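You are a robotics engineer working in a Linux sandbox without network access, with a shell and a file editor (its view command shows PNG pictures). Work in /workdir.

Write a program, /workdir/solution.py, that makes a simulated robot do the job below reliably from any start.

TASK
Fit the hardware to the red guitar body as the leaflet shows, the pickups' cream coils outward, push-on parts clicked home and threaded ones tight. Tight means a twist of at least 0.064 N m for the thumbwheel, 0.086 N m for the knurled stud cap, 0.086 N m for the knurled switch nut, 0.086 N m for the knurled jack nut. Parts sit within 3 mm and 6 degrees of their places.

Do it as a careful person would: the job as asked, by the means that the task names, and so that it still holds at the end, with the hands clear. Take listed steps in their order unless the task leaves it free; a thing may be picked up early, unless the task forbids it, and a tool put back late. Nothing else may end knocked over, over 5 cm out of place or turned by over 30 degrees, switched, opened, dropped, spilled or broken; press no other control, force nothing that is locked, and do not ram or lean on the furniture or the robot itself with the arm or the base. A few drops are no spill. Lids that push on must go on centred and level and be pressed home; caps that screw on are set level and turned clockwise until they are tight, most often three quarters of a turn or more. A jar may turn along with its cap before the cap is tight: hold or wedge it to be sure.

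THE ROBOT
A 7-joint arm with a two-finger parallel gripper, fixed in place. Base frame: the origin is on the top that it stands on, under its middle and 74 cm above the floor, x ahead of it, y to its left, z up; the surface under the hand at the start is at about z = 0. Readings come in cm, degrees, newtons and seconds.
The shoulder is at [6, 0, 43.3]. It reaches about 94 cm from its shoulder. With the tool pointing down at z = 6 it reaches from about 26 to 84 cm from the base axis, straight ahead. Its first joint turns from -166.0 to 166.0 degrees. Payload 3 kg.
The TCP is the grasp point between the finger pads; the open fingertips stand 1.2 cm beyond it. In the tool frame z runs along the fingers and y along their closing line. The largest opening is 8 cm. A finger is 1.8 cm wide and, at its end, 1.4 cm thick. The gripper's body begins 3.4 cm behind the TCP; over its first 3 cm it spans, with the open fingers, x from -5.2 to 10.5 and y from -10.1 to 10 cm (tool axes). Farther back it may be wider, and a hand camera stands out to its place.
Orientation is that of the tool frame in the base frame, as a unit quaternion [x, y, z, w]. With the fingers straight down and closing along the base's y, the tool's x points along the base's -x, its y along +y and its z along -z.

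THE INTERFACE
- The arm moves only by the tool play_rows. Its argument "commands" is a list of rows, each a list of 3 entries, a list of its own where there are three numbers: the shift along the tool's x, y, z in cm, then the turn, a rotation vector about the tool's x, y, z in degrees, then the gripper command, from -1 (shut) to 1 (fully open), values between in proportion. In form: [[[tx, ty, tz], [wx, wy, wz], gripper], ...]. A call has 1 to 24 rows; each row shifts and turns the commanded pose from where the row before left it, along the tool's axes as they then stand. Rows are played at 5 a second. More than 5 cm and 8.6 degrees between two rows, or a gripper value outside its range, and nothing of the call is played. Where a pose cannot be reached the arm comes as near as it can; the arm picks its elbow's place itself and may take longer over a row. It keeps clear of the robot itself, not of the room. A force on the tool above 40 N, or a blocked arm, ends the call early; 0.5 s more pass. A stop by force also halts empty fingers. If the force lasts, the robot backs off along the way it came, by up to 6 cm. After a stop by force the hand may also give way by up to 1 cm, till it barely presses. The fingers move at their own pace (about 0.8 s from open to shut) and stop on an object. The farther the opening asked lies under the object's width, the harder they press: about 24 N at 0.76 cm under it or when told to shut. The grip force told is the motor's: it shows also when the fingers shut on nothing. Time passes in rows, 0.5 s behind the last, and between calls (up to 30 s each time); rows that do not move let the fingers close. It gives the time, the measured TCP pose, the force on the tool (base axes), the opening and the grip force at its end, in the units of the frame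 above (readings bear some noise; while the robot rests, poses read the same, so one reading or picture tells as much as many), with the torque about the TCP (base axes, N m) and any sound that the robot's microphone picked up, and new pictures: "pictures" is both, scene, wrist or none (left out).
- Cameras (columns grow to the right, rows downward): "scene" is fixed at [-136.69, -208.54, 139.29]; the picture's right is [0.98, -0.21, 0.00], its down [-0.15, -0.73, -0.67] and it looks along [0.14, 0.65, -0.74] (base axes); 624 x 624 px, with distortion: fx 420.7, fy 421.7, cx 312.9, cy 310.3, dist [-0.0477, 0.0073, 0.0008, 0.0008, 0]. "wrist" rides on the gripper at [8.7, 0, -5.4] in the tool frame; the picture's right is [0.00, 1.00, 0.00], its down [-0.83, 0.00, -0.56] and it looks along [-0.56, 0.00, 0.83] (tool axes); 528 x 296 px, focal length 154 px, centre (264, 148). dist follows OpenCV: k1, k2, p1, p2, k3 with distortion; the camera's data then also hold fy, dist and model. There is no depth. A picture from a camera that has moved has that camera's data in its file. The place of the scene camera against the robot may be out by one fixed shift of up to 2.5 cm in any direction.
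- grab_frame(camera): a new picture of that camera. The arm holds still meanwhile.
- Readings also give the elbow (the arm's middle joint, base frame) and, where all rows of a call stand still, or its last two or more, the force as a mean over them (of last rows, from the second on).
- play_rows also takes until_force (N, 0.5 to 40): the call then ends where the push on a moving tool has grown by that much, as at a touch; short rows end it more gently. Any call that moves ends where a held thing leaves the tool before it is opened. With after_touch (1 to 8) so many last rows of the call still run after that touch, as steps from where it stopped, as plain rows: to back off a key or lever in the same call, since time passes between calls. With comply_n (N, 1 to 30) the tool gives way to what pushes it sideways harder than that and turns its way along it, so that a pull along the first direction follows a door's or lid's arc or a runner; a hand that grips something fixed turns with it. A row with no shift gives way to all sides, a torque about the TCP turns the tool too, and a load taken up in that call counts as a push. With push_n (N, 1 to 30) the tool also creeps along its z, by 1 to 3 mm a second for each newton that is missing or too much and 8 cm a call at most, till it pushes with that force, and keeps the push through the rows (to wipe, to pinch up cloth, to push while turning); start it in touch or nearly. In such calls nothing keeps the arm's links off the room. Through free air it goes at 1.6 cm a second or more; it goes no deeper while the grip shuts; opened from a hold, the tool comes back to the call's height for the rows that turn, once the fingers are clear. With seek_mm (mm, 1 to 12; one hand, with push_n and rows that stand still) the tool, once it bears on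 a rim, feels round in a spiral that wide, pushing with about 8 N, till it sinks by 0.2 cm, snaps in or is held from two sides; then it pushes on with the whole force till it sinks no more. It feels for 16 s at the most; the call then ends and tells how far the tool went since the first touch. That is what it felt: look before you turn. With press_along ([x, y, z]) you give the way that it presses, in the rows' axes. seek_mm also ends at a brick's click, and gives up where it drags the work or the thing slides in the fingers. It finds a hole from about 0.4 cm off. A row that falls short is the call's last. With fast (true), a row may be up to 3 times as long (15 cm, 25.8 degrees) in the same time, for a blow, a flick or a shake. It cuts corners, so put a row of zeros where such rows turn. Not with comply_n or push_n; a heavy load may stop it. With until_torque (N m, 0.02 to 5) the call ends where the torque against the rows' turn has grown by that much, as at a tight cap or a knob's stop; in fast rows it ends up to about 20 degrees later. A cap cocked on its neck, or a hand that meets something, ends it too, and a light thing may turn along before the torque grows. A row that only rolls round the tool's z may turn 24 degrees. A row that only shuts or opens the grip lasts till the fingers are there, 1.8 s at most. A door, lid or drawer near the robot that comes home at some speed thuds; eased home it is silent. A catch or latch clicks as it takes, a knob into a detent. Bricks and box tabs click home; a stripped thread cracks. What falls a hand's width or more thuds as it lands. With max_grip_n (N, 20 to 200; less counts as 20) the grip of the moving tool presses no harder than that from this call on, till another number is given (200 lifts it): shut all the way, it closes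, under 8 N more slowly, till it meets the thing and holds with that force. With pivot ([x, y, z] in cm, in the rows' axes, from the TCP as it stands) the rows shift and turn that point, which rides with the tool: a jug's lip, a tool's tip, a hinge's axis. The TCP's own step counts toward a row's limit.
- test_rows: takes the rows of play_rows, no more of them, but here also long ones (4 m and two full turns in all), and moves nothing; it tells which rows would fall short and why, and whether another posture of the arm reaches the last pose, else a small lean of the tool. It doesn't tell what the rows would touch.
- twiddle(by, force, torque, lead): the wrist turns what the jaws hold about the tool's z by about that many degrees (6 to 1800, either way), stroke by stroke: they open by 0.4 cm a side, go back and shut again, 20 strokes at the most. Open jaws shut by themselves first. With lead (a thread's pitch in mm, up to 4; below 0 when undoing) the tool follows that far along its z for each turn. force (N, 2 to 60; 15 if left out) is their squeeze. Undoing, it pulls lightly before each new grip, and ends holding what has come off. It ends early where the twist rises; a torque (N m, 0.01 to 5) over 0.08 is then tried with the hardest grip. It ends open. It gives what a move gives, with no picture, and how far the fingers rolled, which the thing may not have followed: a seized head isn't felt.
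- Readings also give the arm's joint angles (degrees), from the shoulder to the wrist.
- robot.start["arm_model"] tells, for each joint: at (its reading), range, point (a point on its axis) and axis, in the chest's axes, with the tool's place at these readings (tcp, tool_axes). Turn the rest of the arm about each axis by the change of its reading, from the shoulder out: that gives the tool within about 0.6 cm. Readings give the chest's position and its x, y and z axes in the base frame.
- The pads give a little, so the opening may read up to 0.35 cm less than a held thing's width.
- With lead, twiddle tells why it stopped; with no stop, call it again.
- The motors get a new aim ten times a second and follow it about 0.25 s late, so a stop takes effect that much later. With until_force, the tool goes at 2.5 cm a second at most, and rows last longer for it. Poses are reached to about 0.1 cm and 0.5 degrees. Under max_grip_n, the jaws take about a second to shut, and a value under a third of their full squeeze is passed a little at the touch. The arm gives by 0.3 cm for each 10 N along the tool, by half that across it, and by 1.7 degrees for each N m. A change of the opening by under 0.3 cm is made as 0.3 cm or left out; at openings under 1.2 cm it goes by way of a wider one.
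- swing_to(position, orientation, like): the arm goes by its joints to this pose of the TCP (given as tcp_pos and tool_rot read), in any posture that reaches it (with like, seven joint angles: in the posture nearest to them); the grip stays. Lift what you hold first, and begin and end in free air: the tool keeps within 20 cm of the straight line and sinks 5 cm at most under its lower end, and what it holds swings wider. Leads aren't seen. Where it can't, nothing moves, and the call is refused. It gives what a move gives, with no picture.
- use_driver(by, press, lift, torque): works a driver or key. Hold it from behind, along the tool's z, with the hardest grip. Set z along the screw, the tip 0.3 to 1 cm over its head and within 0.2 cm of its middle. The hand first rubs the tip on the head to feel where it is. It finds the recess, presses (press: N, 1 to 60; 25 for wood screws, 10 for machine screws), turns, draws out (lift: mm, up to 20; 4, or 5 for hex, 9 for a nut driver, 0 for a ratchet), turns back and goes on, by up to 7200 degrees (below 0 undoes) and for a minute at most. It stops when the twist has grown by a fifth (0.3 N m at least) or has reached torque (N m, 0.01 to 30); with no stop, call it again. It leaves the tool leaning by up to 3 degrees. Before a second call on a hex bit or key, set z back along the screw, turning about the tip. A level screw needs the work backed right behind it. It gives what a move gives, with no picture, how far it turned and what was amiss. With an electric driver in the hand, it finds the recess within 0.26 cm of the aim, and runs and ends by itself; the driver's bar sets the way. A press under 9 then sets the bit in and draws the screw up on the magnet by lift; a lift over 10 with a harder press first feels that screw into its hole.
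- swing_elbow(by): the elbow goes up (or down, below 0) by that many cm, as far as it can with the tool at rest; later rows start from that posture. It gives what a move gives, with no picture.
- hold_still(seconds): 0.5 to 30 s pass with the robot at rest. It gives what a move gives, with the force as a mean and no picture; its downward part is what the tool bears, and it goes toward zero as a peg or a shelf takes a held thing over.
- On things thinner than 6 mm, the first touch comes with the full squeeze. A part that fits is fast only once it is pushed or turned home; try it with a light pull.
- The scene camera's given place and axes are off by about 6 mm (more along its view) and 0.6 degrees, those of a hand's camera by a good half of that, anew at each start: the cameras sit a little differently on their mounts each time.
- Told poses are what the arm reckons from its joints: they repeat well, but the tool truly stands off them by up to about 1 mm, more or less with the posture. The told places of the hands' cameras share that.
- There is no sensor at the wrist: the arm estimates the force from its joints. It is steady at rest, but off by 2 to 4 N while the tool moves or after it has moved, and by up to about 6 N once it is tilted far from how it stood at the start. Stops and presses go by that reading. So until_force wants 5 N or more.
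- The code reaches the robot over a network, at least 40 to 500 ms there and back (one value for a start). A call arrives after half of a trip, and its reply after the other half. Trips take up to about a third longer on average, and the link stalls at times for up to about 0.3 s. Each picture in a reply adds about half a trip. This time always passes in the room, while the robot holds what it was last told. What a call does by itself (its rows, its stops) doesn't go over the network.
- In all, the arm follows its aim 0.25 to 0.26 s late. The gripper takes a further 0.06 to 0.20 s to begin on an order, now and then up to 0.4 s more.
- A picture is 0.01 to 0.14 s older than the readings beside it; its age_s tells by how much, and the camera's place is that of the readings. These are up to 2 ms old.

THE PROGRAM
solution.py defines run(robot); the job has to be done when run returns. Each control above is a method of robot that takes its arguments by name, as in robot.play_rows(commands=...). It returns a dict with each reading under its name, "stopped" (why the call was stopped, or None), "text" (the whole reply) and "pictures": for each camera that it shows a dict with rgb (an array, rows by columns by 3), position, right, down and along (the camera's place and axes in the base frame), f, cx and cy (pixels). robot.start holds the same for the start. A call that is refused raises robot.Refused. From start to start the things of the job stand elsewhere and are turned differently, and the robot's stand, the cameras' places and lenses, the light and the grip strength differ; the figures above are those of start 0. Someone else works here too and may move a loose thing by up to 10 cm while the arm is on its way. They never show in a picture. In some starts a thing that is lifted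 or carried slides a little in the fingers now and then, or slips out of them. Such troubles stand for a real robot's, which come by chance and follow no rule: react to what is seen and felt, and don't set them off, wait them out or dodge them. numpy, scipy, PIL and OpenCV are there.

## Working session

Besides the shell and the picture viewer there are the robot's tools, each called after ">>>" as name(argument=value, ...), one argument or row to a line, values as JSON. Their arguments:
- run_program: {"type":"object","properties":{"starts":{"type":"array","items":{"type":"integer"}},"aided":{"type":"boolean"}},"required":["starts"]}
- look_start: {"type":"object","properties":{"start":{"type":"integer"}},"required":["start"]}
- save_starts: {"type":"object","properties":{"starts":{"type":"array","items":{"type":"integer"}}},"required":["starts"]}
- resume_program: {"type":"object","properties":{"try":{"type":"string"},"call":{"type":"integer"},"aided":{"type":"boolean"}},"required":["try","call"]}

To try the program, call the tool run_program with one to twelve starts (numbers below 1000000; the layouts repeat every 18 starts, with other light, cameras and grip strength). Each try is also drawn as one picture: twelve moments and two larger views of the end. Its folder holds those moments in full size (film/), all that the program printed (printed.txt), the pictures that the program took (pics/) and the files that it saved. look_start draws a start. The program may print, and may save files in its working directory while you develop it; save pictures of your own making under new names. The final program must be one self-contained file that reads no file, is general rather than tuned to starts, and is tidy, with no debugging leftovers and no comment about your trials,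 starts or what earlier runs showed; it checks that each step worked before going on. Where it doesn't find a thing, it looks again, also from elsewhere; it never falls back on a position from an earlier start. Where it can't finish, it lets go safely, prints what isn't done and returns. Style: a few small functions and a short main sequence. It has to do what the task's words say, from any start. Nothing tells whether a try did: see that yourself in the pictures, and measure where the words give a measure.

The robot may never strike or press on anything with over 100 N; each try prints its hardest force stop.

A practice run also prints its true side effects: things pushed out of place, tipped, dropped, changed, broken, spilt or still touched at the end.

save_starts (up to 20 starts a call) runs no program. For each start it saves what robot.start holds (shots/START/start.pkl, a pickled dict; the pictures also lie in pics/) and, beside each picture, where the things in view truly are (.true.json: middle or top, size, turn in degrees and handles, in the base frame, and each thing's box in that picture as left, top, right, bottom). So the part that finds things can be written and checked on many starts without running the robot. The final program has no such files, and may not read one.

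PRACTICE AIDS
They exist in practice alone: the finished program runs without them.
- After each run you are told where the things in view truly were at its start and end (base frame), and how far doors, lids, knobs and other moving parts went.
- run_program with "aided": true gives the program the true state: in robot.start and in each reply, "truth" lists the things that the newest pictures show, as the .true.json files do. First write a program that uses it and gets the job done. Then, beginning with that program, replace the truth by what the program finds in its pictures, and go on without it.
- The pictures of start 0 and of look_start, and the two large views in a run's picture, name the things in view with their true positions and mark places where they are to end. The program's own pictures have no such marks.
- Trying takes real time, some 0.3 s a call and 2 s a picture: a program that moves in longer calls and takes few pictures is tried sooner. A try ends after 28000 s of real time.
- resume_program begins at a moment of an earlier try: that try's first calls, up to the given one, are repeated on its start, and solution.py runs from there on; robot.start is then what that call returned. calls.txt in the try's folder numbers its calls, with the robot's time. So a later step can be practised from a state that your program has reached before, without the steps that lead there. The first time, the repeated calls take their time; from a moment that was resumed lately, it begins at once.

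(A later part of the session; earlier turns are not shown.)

```bash
cd /workdir/dev; cat src/p3_vision.py src/p4_scene.py
```

```text
# ---------------------------------------------------------------- seeing

class View:
    """A picture of the hand's camera. `mount` corrects the place and the axes that the camera is told to have."""

    def __init__(self, picture, tool, opening):
        self.rgb, self.tool = picture["rgb"].astype(np.float32), tool
        self.focal, self.centre = picture["f"], np.array([picture["cx"], picture["cy"]]) - 0.5
        self.told = at(*picture["position"])
        self.told[:3, :3] = Rotation.from_matrix(np.c_[picture["right"], picture["down"], picture["along"]]).as_matrix()
        self.mount, self.colours = np.zeros(6), None
        self.free = np.zeros(self.rgb.shape[:2], np.float32)
        self.free[2:int(0.89 * len(self.free)), 2:-2] = 1
        for side, (near, far) in product((-1, 1), (((1.15, 1.6), (-.9, 1.9)), ((-.9, 1.9), (-3.4, 4.2)))):
            self.hide(apply(tool, [(x, side * (opening / 2 + y), z) for x in (-1.15, 1.15) for z, thick in (near, far)
                                   for y in (max(-.12, thick - 2.5), thick)]))
        for block in STAND.blocks:
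            self.hide(Kind("", [block]).points)

    @property
    def camera(self):
        return self.told @ motion(self.mount)

    def pixels(self, points, camera=None):
        local = apply(inv(self.camera if camera is None else camera), points)
        return local[..., :2] / np.maximum(local[..., 2:], 0.05) * self.focal + self.centre

    def hide(self, points):
        """Leave out the part of the picture that the hull of these points covers."""
        points = points[apply(inv(self.camera), points)[:, 2] > 0.5]
        if len(points) > 2:
            cv2.fillConvexPoly(self.free, cv2.convexHull(self.pixels(points).round().astype(np.int32)), 0)

    def classify(self, grey):
        """Tell for each pixel how likely each colour is, given the table's colour."""
        tint = tints(self.rgb, grey)
        bare = (np.abs(tint) < (.45, .08, .1)).all(-1) & (self.free > 0)
        if bare.mean() > 0.1:
            tint[..., 0] -= np.median(tint[bare, 0])
        tint[..., 1:] = cv2.GaussianBlur(tint[..., 1:], (0, 0), 0.6)
        fits = np.stack([1 / (1 + (((tint - mean) / (.22, .08, .12)) ** 2).sum(-1) / 6) ** 4 for mean in TINTS])
        fits /= fits.sum(0)
        self.colours = np.float32([*fits, 1 - fits[TABLE] - fits[BLACK], fits[BRASS] + fits[CREAM] + fits[CHROME]])


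def tints(rgb, grey):
    return ((np.log(rgb + 8) - np.log(grey + 8)) @ np.array([(1 / 3, 1, 0), (1 / 3, -1, 1), (1 / 3, 0, -1)])).astype(np.float32)


def table_colour(views):
    pixels = np.vstack([cv2.blur(view.rgb, (5, 5))[view.free > 0][::7] for view in views])
    level = pixels.mean(1)
    return np.median(pixels[(np.ptp(pixels, axis=1) < 0.25 * level) & (level > 30) & (level < 125)], axis=0)


def sample(image, pixels):
    shape = pixels.shape[:-1]
    pixels = pixels.reshape(-1, shape[-1], 2).astype(np.float32)
    return cv2.remap(image, pixels, None, cv2.INTER_LINEAR).reshape(shape + image.shape[2:])


def blend(views, points, colours):
    """How likely the colours are at these points, and how well the points are seen; near, steep views count most."""
    total, weights = np.zeros((len(colours),) + points.shape[:-1]), np.zeros(points.shape[:-1])
    for view in views:
        pixels, rays = view.pixels(points), view.camera[:3, 3] - points
        weight = sample(view.free, pixels) * (30 * rays[..., 2] / (rays ** 2).sum(-1)) ** 4
        total += [weight * sample(view.colours[colour], pixels) for colour in colours]
        weights += weight
    return total / (weights + 1e-4), weights


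@lru_cache(None)
def pattern(kind, step):
    """For each colour on a thing's top, points with weights: positive on that colour, negative around it."""
    rim = np.vstack([block.rim() for block in kind.blocks])
    reach = np.ceil((np.abs(rim).max(0) + 5 * step + .6) / step)
    xy = lattice(*(np.arange(-n, n + 1) * step for n in reach))
    paint, level = np.full(xy.shape[:2], -1), np.full(xy.shape[:2], kind.blocks[0].top)
    for block in kind.blocks:
        inside = block.outside(xy) < 0
        paint[inside], level[inside] = -1 if block.colour is None else block.colour, block.top
    layers = {}
    for colour in set(paint.flat) - {-1}:
        own = paint == colour
        around = ~own & (cv2.distanceTransform(np.uint8(~own), cv2.DIST_L2, 5) * step < .45 + 2 * step)
        layers[colour] = raised(xy, level)[own | around], (own / own.sum() - around / around.sum())[own | around]
    return layers


def grain(kind):
    """Spacing at which a thing is searched for."""
    return 0.5 if np.abs(kind.blocks[0].rim()).max() > 8.2 else 0.2


def search(views, kind, xy, floor, allowed):
    """The best matches of a thing on a lattice of places with these floor heights, as (score, pose), best first."""
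    step, layers = grain(kind), pattern(kind, grain(kind) / 2)
    top = np.mean([np.average(points[:, 2], weights=weights > 0) for points, weights in layers.values()])
    maps, seen = blend(views, raised(xy, floor + top), list(layers))
    seen = np.float32(seen > .01)
    maps = [np.where(seen, image, cv2.blur(image * seen, (25, 25)) / (cv2.blur(seen, (25, 25)) + 1e-3)) for image in maps]
    reach = int(max(norm(points[:, :2], axis=1).max() for points, _ in layers.values()) / step) + 2
    edges = (np.arange(-reach, reach + 2) - .5) * step
    best, yaws = np.zeros(floor.shape), np.zeros(floor.shape)
    for yaw in np.arange(0, kind.period, 15 if kind.period == 15 else np.clip(200 // reach, 3, 15)):
        score = 0
        for image, (points, weights) in zip(maps, layers.values()):
            kernel = np.histogram2d(*apply(at(yaw=yaw + .1), points)[:, :2].T + 1e-3, edges, weights=weights)[0]
            score = score + cv2.filter2D(np.float32(image), -1, kernel, borderType=cv2.BORDER_CONSTANT) / len(layers)
        yaws[score > best], best = yaw, np.maximum(best, score)
    best *= allowed * cv2.dilate(seen, np.ones((9, 9)))
    peaks = np.argwhere((best == cv2.dilate(best, np.ones((7, 7)))) & (best > 0.1))
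    return sorted(((best[i, j], at(*xy[i, j], floor[i, j], yaws[i, j])) for i, j in peaks), key=lambda hit: -hit[0])[:60]


def likeness(views, kind, pose):
    """How well the pictures show this thing at this pose: near 1 for a perfect match, near 0 for none."""
    scores = []
    for colour, (points, weights) in pattern(kind, grain(kind) / 2).items():
        (shown,), seen = blend(views, apply(pose, points), [colour])
        own, around = ((sign * weights > 0) & (seen > 1e-3) for sign in (1, -1))
        scores.append(shown[own].mean() - shown[around].mean() if own.sum() > 4 and around.sum() > 4 else 0)
    return np.mean(scores)


def outlines(kind, eye):
    """Edges of a thing seen from `eye`, all in its own frame: points, tangents, the colour inside and weights."""
    if kind.hull is not None:
        ahead = unit(kind.hull.mean(0) - eye)
        across = unit(np.cross(ahead, (.6, .8, 0)))
        flat = unit(kind.hull - eye) @ np.c_[across, np.cross(across, ahead)]
        order = cv2.convexHull(np.float32(flat * 100), returnPoints=False).ravel()
        loop = evenly(kind.hull[np.r_[order, order[0]]], 40)
        yield loop, unit(np.roll(loop, -1, 0) - np.roll(loop, 1, 0)), kind.blocks[0].colour, np.ones(len(loop))
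        return
    for block in kind.blocks:
        rim = raised(block.rim(), block.top)[::-1 if block.colour is None else 1]
        tangents = unit(np.roll(rim, -1, 0) - np.roll(rim, 1, 0))
        facing = (np.cross(tangents, (0, 0, 1)) * unit(eye - rim)).sum(1)
        weights = np.where(facing * (block.top - block.bottom) > .05, .25, 1.0)
        for other in kind.blocks:
            if other is not block and other.colour is not None and other.top > block.top:
                for z in (other.bottom, other.top):
                    sight = rim + (eye - rim) * (max(z, block.top) - block.top) / (eye[2] - block.top)
                    weights[other.outside(sight[:, :2]) < .06] = 0
            elif other is not block and other.colour is None and block.colour is not None:
                weights[other.outside(rim[:, :2]) < .3] = 0
        yield rim, tangents, kind.blocks[0].colour if block.colour is None else block.colour, weights


def edges_in(view, kind, pose, reach):
    """Look `reach` pixels to either side of each edge of the model for the edge in the picture."""
    found, steps = [], np.arange(-reach - 2, reach + 2.01, .25)
    for points, tangents, colour, weights in outlines(kind, apply(inv(pose), view.camera[:3, 3])):
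        pixels = view.pixels(apply(pose, points))
        along = unit(view.pixels(apply(pose, points + .01 * tangents)) - pixels + 1e-9)
        normals = along[:, ::-1] * (-1, 1)
        lines = pixels[:, None] + normals[:, None] * steps[:, None]
        profile = sum(sample(view.rgb, lines + k * along[:, None]) for k in (-.7, 0, .7)) / 3
        slope = norm(gaussian_filter1d(profile, 2.4, axis=1, order=1), axis=-1) * 4
        own = sample(view.colours[colour], lines)
        peak = (slope >= np.roll(slope, 1, 1)) & (slope >= np.roll(slope, -1, 1))
        merit = peak * np.sqrt(slope) * (np.maximum(np.roll(own, 5, 1) - np.roll(own, -5, 1), 0) + .05)
        best = 8 + np.argmax((merit * np.exp(-(steps / reach) ** 2))[:, 8:-8], axis=1)
        rows = np.arange(len(points))
        before, here, after = (slope[rows, best + k] for k in (-1, 0, 1))
        offsets = steps[best] + .25 * np.clip((before - after) / (2 * (before - 2 * here + after) - 1e-6), -1, 1)
        seen = (weights > 0) & (sample(view.free, lines)[:, 4:-4].min(1) > .99)
        seen &= apply(inv(view.camera) @ pose, points)[:, 2] > 1
        strength = weights * peak[rows, best] * np.clip(here / 8, 0, 1)
        found.append(np.c_[points, pixels + normals * offsets[:, None], normals, strength, weights][seen])
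    return np.vstack(found)


Fit = namedtuple("Fit", "pose mount support spread")
FLAT, HELD, MOUNT_PLAY = (1, 1, 0, 0, 0, 15), (.3, .05, .1, 0, 5, 1), (.3, .3, .3, .4, .4, .4)


def fit(views, kind, pose, freedom=FLAT, reach=6.0, frame=None, mount_freedom=(0,) * 6):
    """Move a thing's model, with the given freedom in `frame`, until its edges lie on those in the pictures."""
    freedom, frame = np.r_[freedom, mount_freedom].astype(float), pose if frame is None else frame
    freedom[5] *= kind.period > 15
    free, state, mount = np.flatnonzero(freedom), np.zeros(12), views[0].mount

    def moved(state):
        return frame @ motion(state) @ inv(frame) @ pose

    def misfit(state, edges):
        return np.concatenate([
            ((view.pixels(apply(moved(state), seen[:, :3]), view.told @ motion(mount + state[6:])) - seen[:, 3:5])
             * seen[:, 5:7]).sum(1) for view, seen in zip(views, edges)])

    for span in np.geomspace(reach, 1.5, 4):
        edges = [edges_in(view, kind, moved(state), span) for view in views]
        strength = np.concatenate([seen[:, 7] for seen in edges])
        for _ in range(4):
            errors = misfit(state, edges)
            slopes = np.stack([(misfit(state + 1e-3 * np.eye(12)[k], edges) - errors) / 1e-3 for k in free], 1)
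            weights = strength / (1 + (errors / (span / 3)) ** 2) ** 2
            stiffness = slopes.T @ (slopes * weights[:, None]) + np.diag(freedom[free] ** -2)
            state[free] -= np.linalg.solve(stiffness, slopes.T @ (weights * errors) + state[free] / freedom[free] ** 2)
        for view in views:
            view.mount = mount + state[6:]
    spread = np.zeros(12)
    spread[free] = np.sqrt(np.diag(inv(stiffness)))
    return Fit(moved(state), mount + state[6:], weights.sum() / (sum(seen[:, 8].sum() for seen in edges) + 3), spread)


def shows(view, thing):
    """Whether a view shows a thing just where it is thought to be."""
    result = fit([view], thing.kind, thing.pose, reach=4)
    return result.support + likeness([view], thing.kind, result.pose) > .6 and norm((result.pose - thing.pose)[:2, 3]) < .3


def best_fit(views, kind, poses, **options):
    return max((fit(views, kind, pose, **options) for pose in poses), key=lambda result: result.support)


# ---------------------------------------------------------------- what lies where

def distance(things, points, steep=1.0):
    """Distance of each point from the nearest of the things, up to 4 cm; heights count `steep` times."""
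    nearest, low, high = np.full(len(points), 4.0), points.min(0) - 4, points.max(0) + 4
    for thing in things:
        origin, reach = thing.pose[:3, 3], (thing.kind.radius, thing.kind.radius, thing.kind.height + 2)
        if (origin + reach < low).any() or (origin - reach > high).any():
            continue
        local = apply(inv(thing.pose), points)
        for block in thing.kind.solids:
            rise = np.maximum(block.bottom - local[:, 2], local[:, 2] - block.top) * steep
            close = rise < nearest
            if close.any():
                nearest[close] = np.minimum(nearest[close], np.maximum(block.outside(local[close, :2]), rise[close]))
    return nearest


def beside(thing, xy):
    """Distance of places from a thing's outline, seen from above."""
    local = apply(inv(thing.pose), raised(xy, 0))[..., :2]
    return np.min([block.outside(local) for block in thing.kind.solids], axis=0)


def corners(thing):
    return apply(thing.pose, thing.kind.points)


def share_out(kinds, hits):
    """One thing for each of the kinds, each at a place of its own, from (score, thing) matches."""
    places = []
    for score, thing in sorted(hits, key=lambda hit: -hit[0]):
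        rivals = next((place for first, place in places if beside(first, thing.pose[:2, 3]) < .4), None)
        if rivals is None:
            places.append((thing, rivals := {}))
        rivals.setdefault(thing.kind, (score, thing))
    scores = np.array([[place.get(kind, [0])[0] for _, place in places] for kind in kinds]).reshape(len(kinds), len(places))
    return [places[j][1][kinds[i]][1] for i, j in zip(*linear_sum_assignment(-scores)) if scores[i, j] > .15]


class Scene:
    """The places of the table, the body, the leaflet, the boards and the parts."""

    def __init__(self):
        self.table = self.body = self.leaflet = None
        self.boards, self.loose, self.pegs, self.steps_done = [], [], [], []

    def fitted(self):
        return [Thing(kind, self.body.pose @ seat @ kind.upend) for kind, seat in self.steps_done]

    def obstacles(self, but=None):
        fixed = [Thing(STAND, at()), self.body, self.body and Thing(FITTINGS, self.body.pose), self.leaflet]
        return [thing for thing in fixed + self.boards + self.pegs + self.loose + self.fitted() if thing not in (None, but)]

    def shade(self, view):
        """Leave out of a view what the leaflet hides."""
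        if self.leaflet:
            view.hide(corners(self.leaflet))
        return view

    def find_furniture(self, views):
        xy = lattice(np.arange(-45, 105, .5), np.arange(-100, 100, .5))
        level = np.zeros(xy.shape[:2])
        (bare,), _ = blend(views, raised(xy, 0), [TABLE])
        _, patches = cv2.connectedComponents(cv2.erode(np.uint8(bare > .7), np.ones((5, 5))))
        near = patches[(norm(xy, axis=-1) < 45) & (patches > 0)]
        middle, (long, wide), yaw = cv2.minAreaRect(np.float32(xy[np.isin(patches, np.flatnonzero(np.bincount(near) > 200))]))
        self.table = self.table or Thing(Kind("table", [Block(0, 0, long / 2 + 1, wide / 2 + 1, 0, -9, 0, TABLE)]), at(*middle, 0, yaw))
        inland = beside(self.table, xy) < -7
        hits = search(views, BODY, xy, level, inland)
        if not hits or hits[0][0] < .4:
            raise Trouble("the guitar body is not in sight")
        self.body = Thing(BODY, fit(views, BODY, hits[0][1], mount_freedom=MOUNT_PLAY).pose)
        inland &= beside(self.body, xy) > 7
        for score, pose in search(views, LEAFLET_FOOT, xy, level, inland)[:1]:
            away = (pose[:2, 3] - self.body.pose[:2, 3]) @ pose[:2, 1] > 0
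            feet = [pose @ at(yaw=0 if away else 180) @ at(x, -7) for x in (-4, -2, 0, 2, 4)]
            self.leaflet = Thing(LEAFLET, best_fit(views, LEAFLET, feet, reach=10).pose)
        for view in views:
            self.shade(view)
        self.boards = []
        for score, pose in search(views, BOARD, xy, level, inland):
            if score > .3 and all(beside(board, pose[:2, 3]) > 5 for board in self.boards):
                self.boards.append(Thing(BOARD, best_fit(views, BOARD, (pose, pose @ at(yaw=90))).pose))

    def floor(self, kind, xy):
        """Height at which a part of this kind would lie at these places."""
        level = np.zeros(xy.shape[:-1])
        for board in self.boards:
            level[beside(board, xy) < 0] = PEG_TOP if kind.pegged else BOARD_TOP
        level[beside(self.body, xy) < 0] = BODY_TOP
        return level

    def find_parts(self, views, wanted):
        """Find the wanted parts: the large ones first, then the small ones, sharing their matches out between them."""
        low, high = corners(self.table)[:, :2].min(0), corners(self.table)[:, :2].max(0)
        xy = lattice(*(np.arange(max(a, -70), min(b, 90), .2) for a, b in zip(low, high)))
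        allowed = (beside(self.table, xy) < -3) & self.clear(xy, [self.leaflet] * bool(self.leaflet))
        floors = {pegged: self.floor(kind, xy) for pegged, kind in ((True, WHEEL), (False, CAP))}
        self.loose = []
        for group in SEARCH_ORDER:
            kinds = [kind for kind in wanted if kind in group]
            hits = [(score + .15 * (pose[2, 3] == PEG_TOP), Thing(kind, pose)) for kind in dict.fromkeys(kinds)
                    for score, pose in search(views, kind, xy, floors[kind.pegged], allowed)
                    if all(beside(other, pose[:2, 3]) > .4 for other in self.loose)]
            self.loose += share_out(kinds, hits)
        dbg(*[f"\nfound {t.kind.name} {t.pose[:3, 3]} {likeness(views, t.kind, t.pose):.2f} {where(t.kind, t.pose)}" for t in self.loose])

    def clear(self, xy, things):
        """Which places are clear of these things and of what stands on the body."""
        things = things + self.fitted() + [Thing(FITTINGS, self.body.pose)]
        return distance(things, raised(xy, 1).reshape(-1, 3), 0).reshape(xy.shape[:2]) > .4

    def find_again(self, view, thing):
        """Find a part in a close view, at or near the place where it was; tell whether it was found."""
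        kind, reach = thing.kind, thing.kind.radius + 11
        xy = thing.pose[:2, 3] + lattice(*[np.arange(-reach, reach, .2)] * 2)
        hits = search([view], kind, xy, self.floor(kind, xy), self.clear(xy, [other for other in self.loose if other is not thing]))
        merits = []
        for pose in [pose for _, pose in hits[:3]] + [thing.pose]:
            result = fit([view], kind, pose)
            stayed = norm(result.pose[:2, 3] - thing.pose[:2, 3]) < 1
            merits.append((result.support + likeness([view], kind, result.pose) + .3 * stayed, result.pose))
            dbg("  cand", kind.name, result.pose[:3, 3], "moved", (result.pose - thing.pose)[:2, 3], "support", round(result.support, 2), "like", round(likeness([view], kind, result.pose), 2), off(kind, result.pose))
        merit, pose = max(merits, key=lambda entry: entry[0])
        dbg("again", kind.name, round(merit, 2), "moved", (pose - thing.pose)[:2, 3], off(kind, pose))
        thing.pose = pose if merit > .8 else thing.pose
        return merit > .8

    def follow_body(self, view, seat):
        """Correct the body's pose, as it matters at one seat, from a close view; tell whether the body was there."""
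        for thing in self.fitted():
            view.hide(corners(thing))
        frame, play = self.body.pose @ seat, (.5, .5, .1, .15, .15, 2)
        result = fit([view], BODY, self.body.pose, play, frame=frame)
        if result.support < .35:
            nearby = [frame @ at(x, y, 0, yaw) @ inv(frame) @ self.body.pose
                      for x, y, yaw in product((-1, 0, 1), (-1, 0, 1), range(-15, 16, 5))]
            result = fit([view], BODY, best_fit([view], BODY, nearby, frame=frame).pose, play, frame=frame)
        pose = at(*(result.pose @ seat)[:2, 3], 0, heading(result.pose[:2, 0])) @ at(*-seat[:2, 3])
        dbg("body", (pose @ seat - self.body.pose @ seat)[:2, 3], (inv(self.body.pose) @ result.pose @ seat - seat)[2, 3].round(2), rotation_vector(inv(self.body.pose) @ result.pose), "support", round(result.support, 2))
        if result.support > .3:
            self.body.pose = pose
        return result.support > .3
```

```bash
cd /workdir/dev; cat src/p5_arm.py src/p6_planner.py
```

```text
# ---------------------------------------------------------------- the arm

SHOULDER = np.array([6, 0, 43.3])
UPPER_ARM, FOREARM, WRIST = at(8.25, 0, 31.6), at(-8.25, 0, 38.4), at(-8.8, 0, 20.7)
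JOINT_RANGES = np.array([(-164, 164), (-99, 99), (-164, 164), (6, 174), (-164, 164), (-33, 179), (-209, 119)])
ROLL = np.eye(7)[6]
LIGHT_GRIP, FIRM_GRIP, FULL_GRIP = 20, 34, 200


def links(joints):
    """Poses of the elbow, the wrist and the tool at these joint angles."""
    q = np.transpose(joints)
    elbow = at(*SHOULDER) @ turn(Z, q[0]) @ turn(Y, q[1]) @ turn(Z, q[2]) @ UPPER_ARM
    wrist = elbow @ turn(Y, q[3]) @ FOREARM @ turn(Z, q[4]) @ turn(Y, q[5])
    return elbow, wrist, wrist @ WRIST @ turn(Z, q[6])


def from_axis(points):
    """Distance from the axis of the robot's column."""
    return norm(points[..., :2] - SHOULDER[:2], axis=-1)


@np.errstate(invalid="ignore")
def postures(tool):
    """Joint angles that put the tool at this pose, and how much each posture strains the arm."""
    q7, wrist_side, shoulder_side = lattice(np.arange(-204., 116, 2), (1, -1), (1, -1)).reshape(-1, 3).T
    wrist = tool @ turn(Z, -q7) @ inv(WRIST)
    shoulder = inv(wrist)[:, :3] @ (*SHOULDER, 1)
    upper, fore = UPPER_ARM[:3, 3], FOREARM[:3, 3]
    bend = np.arccos(((shoulder ** 2).sum(1) - upper @ upper - fore @ fore) / (2 * norm(upper) * norm(fore)))
    q4 = np.degrees(bend) + heading(upper[[2, 0]]) - heading(fore[[2, 0]])
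    back = -turn(Y, -q4)[:, :3, :3] @ upper - fore
    q5 = wrap(90 + wrist_side * (np.degrees(np.arcsin(-shoulder[:, 1] / back[:, 0])) - 90))
    q6 = wrap(heading((back[:, 2], back[:, 0] * np.cos(np.radians(q5)))) - heading(shoulder.T[[2, 0]]) - 73) + 73
    axes = (wrist @ turn(Y, -q6) @ turn(Z, -q5) @ turn(Y, -q4)).T * shoulder_side
    q2 = shoulder_side * np.degrees(np.arccos(axes[2, 2] * shoulder_side))
    joints = np.c_[heading(axes[2]), q2, heading((-axes[0, 2], axes[1, 2])), q4, q5, q6, q7]
    play = np.minimum(joints - JOINT_RANGES[:, 0], JOINT_RANGES[:, 1] - joints)
    room = from_axis(wrist[:, :3, 3])
    good = (play.min(1) > 2) & (room > 12.5) & (q2 > -30) & (np.abs(joints[:, 2]) < 100)
    joints, play, room = joints[good], play[good], room[good]
    return joints, ((15 / (play + 1)).sum(1) + np.abs(joints) @ (0, 0, .008, 0, .003, 0, 0) + .3 * np.maximum(18 - room, 0)
                    + .05 * np.maximum(55 - links(joints)[0][:, 2, 3], 0))


def nearest_posture(tool, like):
    """The posture for this pose that the arm would come to from `like` on a short straight move, if there is one."""
    joints, strain = postures(tool)
    change = np.abs(joints - like)
    cost = np.where(change.max(1) < 60, norm(change, axis=1) / 10 + strain, np.inf)
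    return joints[cost.argmin()] if cost.min(initial=np.inf) < np.inf else None


class Arm:
    """The robot's controls, in terms of poses. `load` is the part in the fingers, with its pose in the tool frame."""

    def __init__(self, robot):
        self.robot, self.load, self.aim, self.clicks = robot, None, 8.0, 0
        self.call("hold_still", seconds=.5)

    def call(self, control, **arguments):
        try:
            reply = getattr(self.robot, control)(**arguments)
        except self.robot.Refused as refusal:
            raise Trouble(f"the robot refused a move ({refusal})")
        self.pose = motion([*reply["tcp_pos"], *Rotation.from_quat(reply["tool_rot"]).as_rotvec(degrees=True)])
        self.joints, self.opening = np.array(reply["joint angles"]), reply["width"]
        self.stopped, self.text = reply["stopped"], reply["text"]
        self.clicks += "snap" in self.text or "click" in self.text
        if self.load and (self.opening < .4 or "left the tool" in self.text):
            name, self.load = self.load.kind.name, None
            raise Trouble(f"the {name} slipped out of the fingers")
        return reply

    def view(self):
        self.call("hold_still", seconds=.5)
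        return View(self.robot.grab_frame(camera="wrist")["pictures"]["wrist"], self.pose, self.opening)

    def points(self):
        """Points on the hand and on what it holds, in the tool frame."""
        return np.vstack([PALM, fingers(self.opening)] + ([corners(self.load)] if self.load else []))

    def rows(self, poses):
        return [[step[:3, 3].tolist(), rotation_vector(step).tolist(), self.aim / 4 - 1]
                for step in inv(poses[:-1]) @ poses[1:]]

    def feel(self, goal, force=6, step=.15):
        """Move straight to a pose, but stop at a touch; tell whether there was one."""
        step = max(step, norm(goal[:3, 3] - self.pose[:3, 3]) / 23)
        self.call("play_rows", commands=self.rows(between(self.pose, goal, step)), until_force=force)
        return bool(self.stopped)

    def move(self, goal, step=4.0):
        """Move straight to a pose through free air."""
        rows = self.rows(between(self.pose, goal, step))
        for first in range(0, len(rows), 24):
            self.call("play_rows", commands=rows[first:first + 24])
            if self.stopped:
                raise Trouble(f"the arm was stopped ({self.stopped})")
        if norm(goal[:3, 3] - self.pose[:3, 3]) > 1:
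            raise Trouble("the arm fell short of its aim")

    def follow(self, poses):
        """Move by way of these poses, leaving out those that the hand is at."""
        for pose in poses:
            if np.abs((pose - self.pose) * (10, 10, 10, 1)).max() > .3:
                self.move(pose)

    def settle(self, goal):
        """Move to a pose, and make good what the arm misses it by."""
        for _ in range(3):
            if np.abs((goal - self.pose) * (6, 6, 6, 1)).max() > .04:
                self.move(goal, 1)

    def reach(self, goal):
        """Move straight to a pose close to things, none of which should be touched."""
        for _ in range(2):
            if not self.feel(goal, 8, .4) or norm(goal[:3, 3] - self.pose[:3, 3]) < .15:
                return
        raise Trouble("something is in the way of the fingers")

    def drag(self, poses):
        """Take something heavy along these poses, as far as it will go."""
        self.call("play_rows", commands=self.rows(poses)[:24])

    def rise(self, height):
        self.move(at(z=height) @ self.pose, 1.5)

    def swing_to(self, pose, joints):
        self.call("swing_to", position=pose[:3, 3].tolist(), like=joints.tolist(),
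                  orientation=Rotation.from_matrix(pose[:3, :3]).as_quat().tolist())
        if self.stopped:
            raise Trouble(f"the arm was stopped ({self.stopped})")

    def swing(self, joints):
        """Go to a posture by the joints, in legs short enough to keep to the planned sweep."""
        for leg in np.linspace(self.joints, joints, 2 + int(np.abs(joints - self.joints)[:6].max() / 70))[1:]:
            self.swing_to(links(leg)[2], leg)

    def stand(self, rows=3, **options):
        self.call("play_rows", commands=self.rows(np.array([self.pose] * (rows + 1))), **options)

    def open(self, width):
        self.load = None
        if width != self.aim:
            self.aim = min(width, 8.0)
            self.stand(max_grip_n=FULL_GRIP)

    def pinch(self, width, doubt, force=FULL_GRIP):
        """Shut the fingers on something that should be this wide; the pads give a little."""
        self.aim = 0.0
        self.stand(3 if force == FULL_GRIP else 6, max_grip_n=force)
        if abs(self.opening + .08 - width) > doubt:
            raise Trouble(f"the fingers closed on {self.opening:.1f} cm instead of {width:.1f} cm")

    def stroke(self, pose, joints, sweep, width, force):
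        """Grip a part at this pose, turn it clockwise and let go. The last joint does it alone, so the hand stays on its axis."""
        opening = self.aim
        self.swing_to(pose, joints)
        self.pinch(width, .3, force)
        self.swing_to(pose @ turn(Z, sweep), joints + ROLL * sweep)
        self.open(opening)

    def twist(self, pose, joints, sweep, torque):
        """Turn a part clockwise from this pose; tell whether its twist rose to the torque."""
        self.swing_to(pose, joints)
        self.call("twiddle", by=sweep, force=60, torque=torque, lead=.01)
        return "torque asked for" in self.text

    def press(self, force, rows=3, **options):
        """Push straight down."""
        self.stand(rows, push_n=force, press_along=(-self.pose[2, :3]).tolist(), **options)


# ---------------------------------------------------------------- planning

Way = namedtuple("Way", "cost contact hover joints opening")  # the hand comes from `hover` straight to `contact`
FINGER = ((1.2, .9, 1.35), (.6, .9, 1.35), (0, .95, 1.35), (-.5, 1, 1.75), (-1.5, 1.1, 2.35), (-2.4, 1.1, 2.75))
PALM = np.vstack([points.reshape(-1, 3) for points in (
    lattice((-1.8, 0, 1.8), np.linspace(-10.1, 10.1, 21), (-3.4,)),
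    lattice((-2.1, 2.1), np.linspace(-10.1, 10.1, 11), (-4.5, -6.5, -9)),
    lattice((-5.3, -3.7), (-2, 0, 2), (-4.4, -7, -10)),
    lattice((4, 6, 8, 9.7), (-2, 0, 2), (-4.7,)),
    lattice((10.9,), (-2, 0, 2), (-6.5, -8.2, -10)),
    turn(Z, np.arange(0, 360, 30))[:, None, :3, :3] @ np.array([(4.5, 0, z) for z in (-11, -15, -20, -25)])[..., None])])
HOVER = 7.3  # a part whose foot is this high clears everything on the body


def fingers(opening):
    """Points on the fingers, in the tool frame."""
    return np.array([(half * x, side * (opening / 2 + thick * y), z) for z, half, thick in FINGER for side in (-1, 1)
                     for x in (-1, -.5, 0, .5, 1) for y in (0, .33, .67, 1)])


def gap(scene, poses, points, but=None, steep=1.0):
    """The least distance from anything in the room that these points of the tool have at these poses."""
    cloud = np.vstack([apply(pose, points) for pose in poses])
    far = cloud[from_axis(cloud) > 55, :2]
    walls = -beside(scene.table, far).max() if scene.table and len(far) else 4
    return min(distance(scene.obstacles(but), cloud, steep).min(), cloud[:, 2].min() * steep, walls)


def way_to(scene, contact, width, but=None, rise=3.0, sweep=0, slanted=False, plays=(1.1, .7, .4)):
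    """The way for the hand to come to a pose with its fingers around `width`, and to roll on by `sweep` there."""
    if contact[2, 2] > -.6 or gap(scene, [contact], PALM, but, 3) < .15:
        return None
    joints, strain = postures(contact)
    strain[joints[:, 6] + sweep > JOINT_RANGES[6, 1] - 3] = np.inf
    if strain.min(initial=np.inf) == np.inf:
        return None
    for lift in ((0, 0, rise), contact[:3, 2] * rise / contact[2, 2])[:1 + slanted]:
        hover = at(*lift) @ contact
        poses = [*between(contact, hover, 1), *contact @ turn(Z, np.arange(0, sweep + 1, 10))]
        room = gap(scene, poses, PALM, but, 3)
        if room < .15 or nearest_posture(hover, joints[strain.argmin()]) is None:
            continue
        for play in plays:
            slack = gap(scene, poses, fingers(width + play), but, 6)
            if slack > (.1 if play < 1 else .17) and width + play <= 8:
                cost = strain.min() + .25 / min(slack, .6) + .7 / min(room, 2) + (1.5 if play == .4 else 0)
                return Way(cost, contact, hover, joints[strain.argmin()], width + play)
    return None


def best(ways):
    return min(filter(None, ways), key=lambda way: way.cost, default=None)


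def spins(period):
    return turn(Z, np.arange(0, 360, period))


def way_to_take(scene, thing, grip, period):
    """The way to close the fingers on a part with this grip, at any of the turns that leave the part the same."""
    ways = []
    for contact in thing.pose @ spins(period) @ grip.pose @ at(y=grip.aside):
        way = way_to(scene, contact, grip.width + 2 * abs(grip.aside), thing, slanted=thing.pose[2, 3] != PEG_TOP)
        if way and (not grip.aside or gap(scene, [contact], fingers(grip.width + abs(grip.aside)), thing, 6) > .05):
            ways.append(way)
    return best(ways)


def way_to_place(scene, kind, seat, grip):
    """The way to bring a part to its seat, or as near over it as the hand can come."""
    for drop in np.arange(0, kind.drop + .01, .1):
        foot = at(z=kind.rest + drop) @ scene.body.pose @ seat
        way = best(way_to(scene, foot @ spin @ kind.upend @ grip.pose, grip.width, rise=HOVER - foot[2, 3])
                   for spin in spins(15 if kind is TIP else kind.period))
        if way:
            return way._replace(cost=way.cost + 4 * drop)
    return None


def way_to_put_down(scene, thing, grip, next_grip):
    """The way to a free place on the table near a thing, where `next_grip` can take it up again."""
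    xy = lattice(np.arange(-20., 80, 3), np.arange(-70., 70, 3)).reshape(-1, 2)
    room = np.min([beside(other, xy) - other.kind.height / 3 for other in scene.obstacles(thing)]
                  + [-beside(scene.table, xy) - 5], axis=0)
    merit = np.minimum(room - thing.kind.radius, 6) * 8 - norm(xy - thing.pose[:2, 3], axis=1) - np.abs(from_axis(xy) - 42)
    lowest = apply(grip.pose, fingers(grip.width))[:, 2].min()
    for place in xy[np.argsort(-merit)[:12]]:
        ways = []
        for pose in at(*place) @ spins(30):
            down = way_to(scene, at(z=max(0, .05 - lowest)) @ pose @ grip.pose, grip.width, thing)
            up = way_to(scene, at(z=.6) @ pose @ next_grip.pose, next_grip.width, thing)
            ways += [down._replace(cost=down.cost + up.cost)] if down and up else []
        if ways:
            return best(ways)
    return None


Plan = namedtuple("Plan", "cost thing grip take place final")  # one that isn't final only moves the part to a better place


def plan_step(scene, things, seat):
    """Choose one of the parts, and a grip on it that serves both where it lies and at its seat."""
    kind, plan, placing = things[0].kind, Plan(np.inf, *[None] * 5), []
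    for grip in sorted(kind.grips, key=lambda grip: grip.cost):
        place = grip.cost + 4.5 < plan.cost and way_to_place(scene, kind, seat, grip)
        for thing in things if place else ():
            placing.append((grip.cost + place.cost, grip))
            take = way_to_take(scene, thing, grip, kind.period)
            if take and grip.cost + take.cost + place.cost < plan.cost:
                plan = Plan(grip.cost + take.cost + place.cost, thing, grip, take, place, True)
    if not placing:
        raise Trouble(f"the hand has no room at the seat of the {kind.name}")
    return plan if plan.final else plan_detour(scene, things, min(placing, key=lambda entry: entry[0])[1])


def plan_detour(scene, things, next_grip):
    """Plan to move one of the parts to a place where `next_grip` can take it."""
    plan = Plan(np.inf, *[None] * 5)
    for grip, thing in product(rough_grips(things[0].kind), things):
        take = grip.cost + 3 < plan.cost and way_to_take(scene, thing, grip, 360)
        if take and grip.cost + take.cost < plan.cost:
            plan = Plan(grip.cost + take.cost, thing, grip, take, None, False)
    place = plan.take and way_to_put_down(scene, plan.thing, plan.grip, next_grip)
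    if not place:
        raise Trouble(f"the {things[0].kind.name} is out of reach")
    return plan._replace(place=place)


def place_for_body(scene):
    """A small turn and shift of the body that gives the hand room over the controls; None if it has room."""
    stand, rim = Thing(STAND, at()), raised(BODY.blocks[0].rim()[::2], 0)
    others = scene.boards + scene.loose + [stand] + ([Thing(LEAFLET_FOOT, scene.leaflet.pose @ at(y=7))] if scene.leaflet else [])
    hands = [apply(CONTROLS @ at(x, 0, 1.7) @ spin @ pointing_down(), PALM) for x in (-6, 6) for spin in spins(180)]

    def room(body):
        return max(distance([stand], apply(body, hand), 9).min() for hand in hands)

    def merit(move):
        pose = scene.body.pose @ at(move[0], move[1], 0, move[2])
        free = min(distance(others, apply(each, rim), 9).min() for each in between(scene.body.pose, pose, 9)[1:])
        reach = from_axis(apply(pose, raised(np.array(SHAFTS), 0))).min()
        return min(room(pose), 1) * 3 + min(free - 1, 0) * 20 + min(reach, 16) - norm(move / (1, 1, 8)) / 4

    if room(scene.body.pose) > .15:
        return None
    moves = lattice(np.arange(-3, 3.1, 1), np.arange(-3.5, 3.6, .5), np.arange(-26, 27, 2)).reshape(-1, 3)
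    x, y, yaw = max((move for move in moves if norm(move[:2]) < 3.8 and room(scene.body.pose @ at(*move[:2], 0, move[2])) > .3),
                    key=merit, default=(0, 0, 0))
    return scene.body.pose @ at(x, y, 0, yaw)


def vantage(scene, way):
    """Pose and posture a little back from a way's contact, from where the camera sees that place past the fingers."""
    for pose in (way.contact @ at(z=-6.5), at(z=3) @ way.hover):
        joints = nearest_posture(pose, way.joints)
        if joints is not None and gap(scene, [pose], np.vstack([PALM, fingers(way.opening)])) > .8:
            return pose, joints
    return way.hover, way.joints


def viewpoint(azimuth, radius, height, pitch):
    """The tool's pose that puts the camera at this place around the robot's column."""
    return at(*SHOULDER[:2], 0, azimuth) @ at(radius, 0, height) @ pointing_down(pitch) @ at(-8.7, 0, 5.4)


def close_viewpoints(scene, shift):
    """Poses for closer views of the boards and of the far parts of the table, as far as there is room for them."""
    spots = [(azimuth - shift, 58) for azimuth in range(90, -110, -25) if beside(scene.table, viewpoint(azimuth - shift, 58, 0, 0)[:2, 3]) < -10]
    spots += [(heading(board.pose[:2, 3] - SHOULDER[:2]) + shift / 3, min(from_axis(board.pose[:3, 3]), 64)) for board in scene.boards]
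    for azimuth, radius in sorted(spots, reverse=True):
        poses = (viewpoint(azimuth, radius - back, height, -22) for back, height in ((0, 25), (7, 25), (5, 31)))
        yield from [pose for pose in poses if len(postures(pose)[0]) and gap(scene, [pose], PALM) > 3][:1]


def exits(scene, pose, height, points):
    """Short ways from a pose up to this height and away from what stands near, as lists of poses."""
    outward = unit(np.r_[pose[:2, 3] - SHOULDER[:2], 0])
    up = at(z=max(height - apply(pose, points)[:, 2].min(), 0))
    allowed = min(gap(scene, [pose], points, steep=3) - .1, .5)
    for pull in np.unique(np.clip(34 - from_axis(pose[:3, 3]), -np.array([0, 5, 10, 25]), (0, 5, 10, 25))):
        out = at(*outward * pull)
        for corner in (up @ pose, out @ pose):
            way = [pose, corner, up @ out @ pose]
            if gap(scene, way[-1:], points) > 1.2 and gap(scene, [*between(*way[:2], 1), *between(*way[1:], 1)], points, steep=3) > allowed:
                yield abs(pull), way
                break


def route(scene, start, joints, goal, goal_joints, points):
    """Poses to pass before a swing, the posture that the swing ends in, and poses to pass after it."""
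    for height in (8.5, 11, 15, 22, 30):
        pairs = product(exits(scene, start, height, points), exits(scene, goal, height, points))
        for (_, leave), (_, arrive) in sorted(pairs, key=lambda pair: pair[0][0] + pair[1][0]):
            first, last = nearest_posture(leave[-1], joints), nearest_posture(arrive[-1], goal_joints)
            if first is None and norm(leave[-1] - start) < 6:
                first = joints
            if first is not None and last is not None:
                _, wrists, tools = links(np.linspace(first, last, 3 + int(np.abs(last - first).max() / 4)))
                if gap(scene, tools, points) > 1.2 and from_axis(wrists[:, :3, 3]).min() > 12.3:
                    return leave[1:], last, arrive[1::-1]
    raise Trouble("the arm has no clear way")
```

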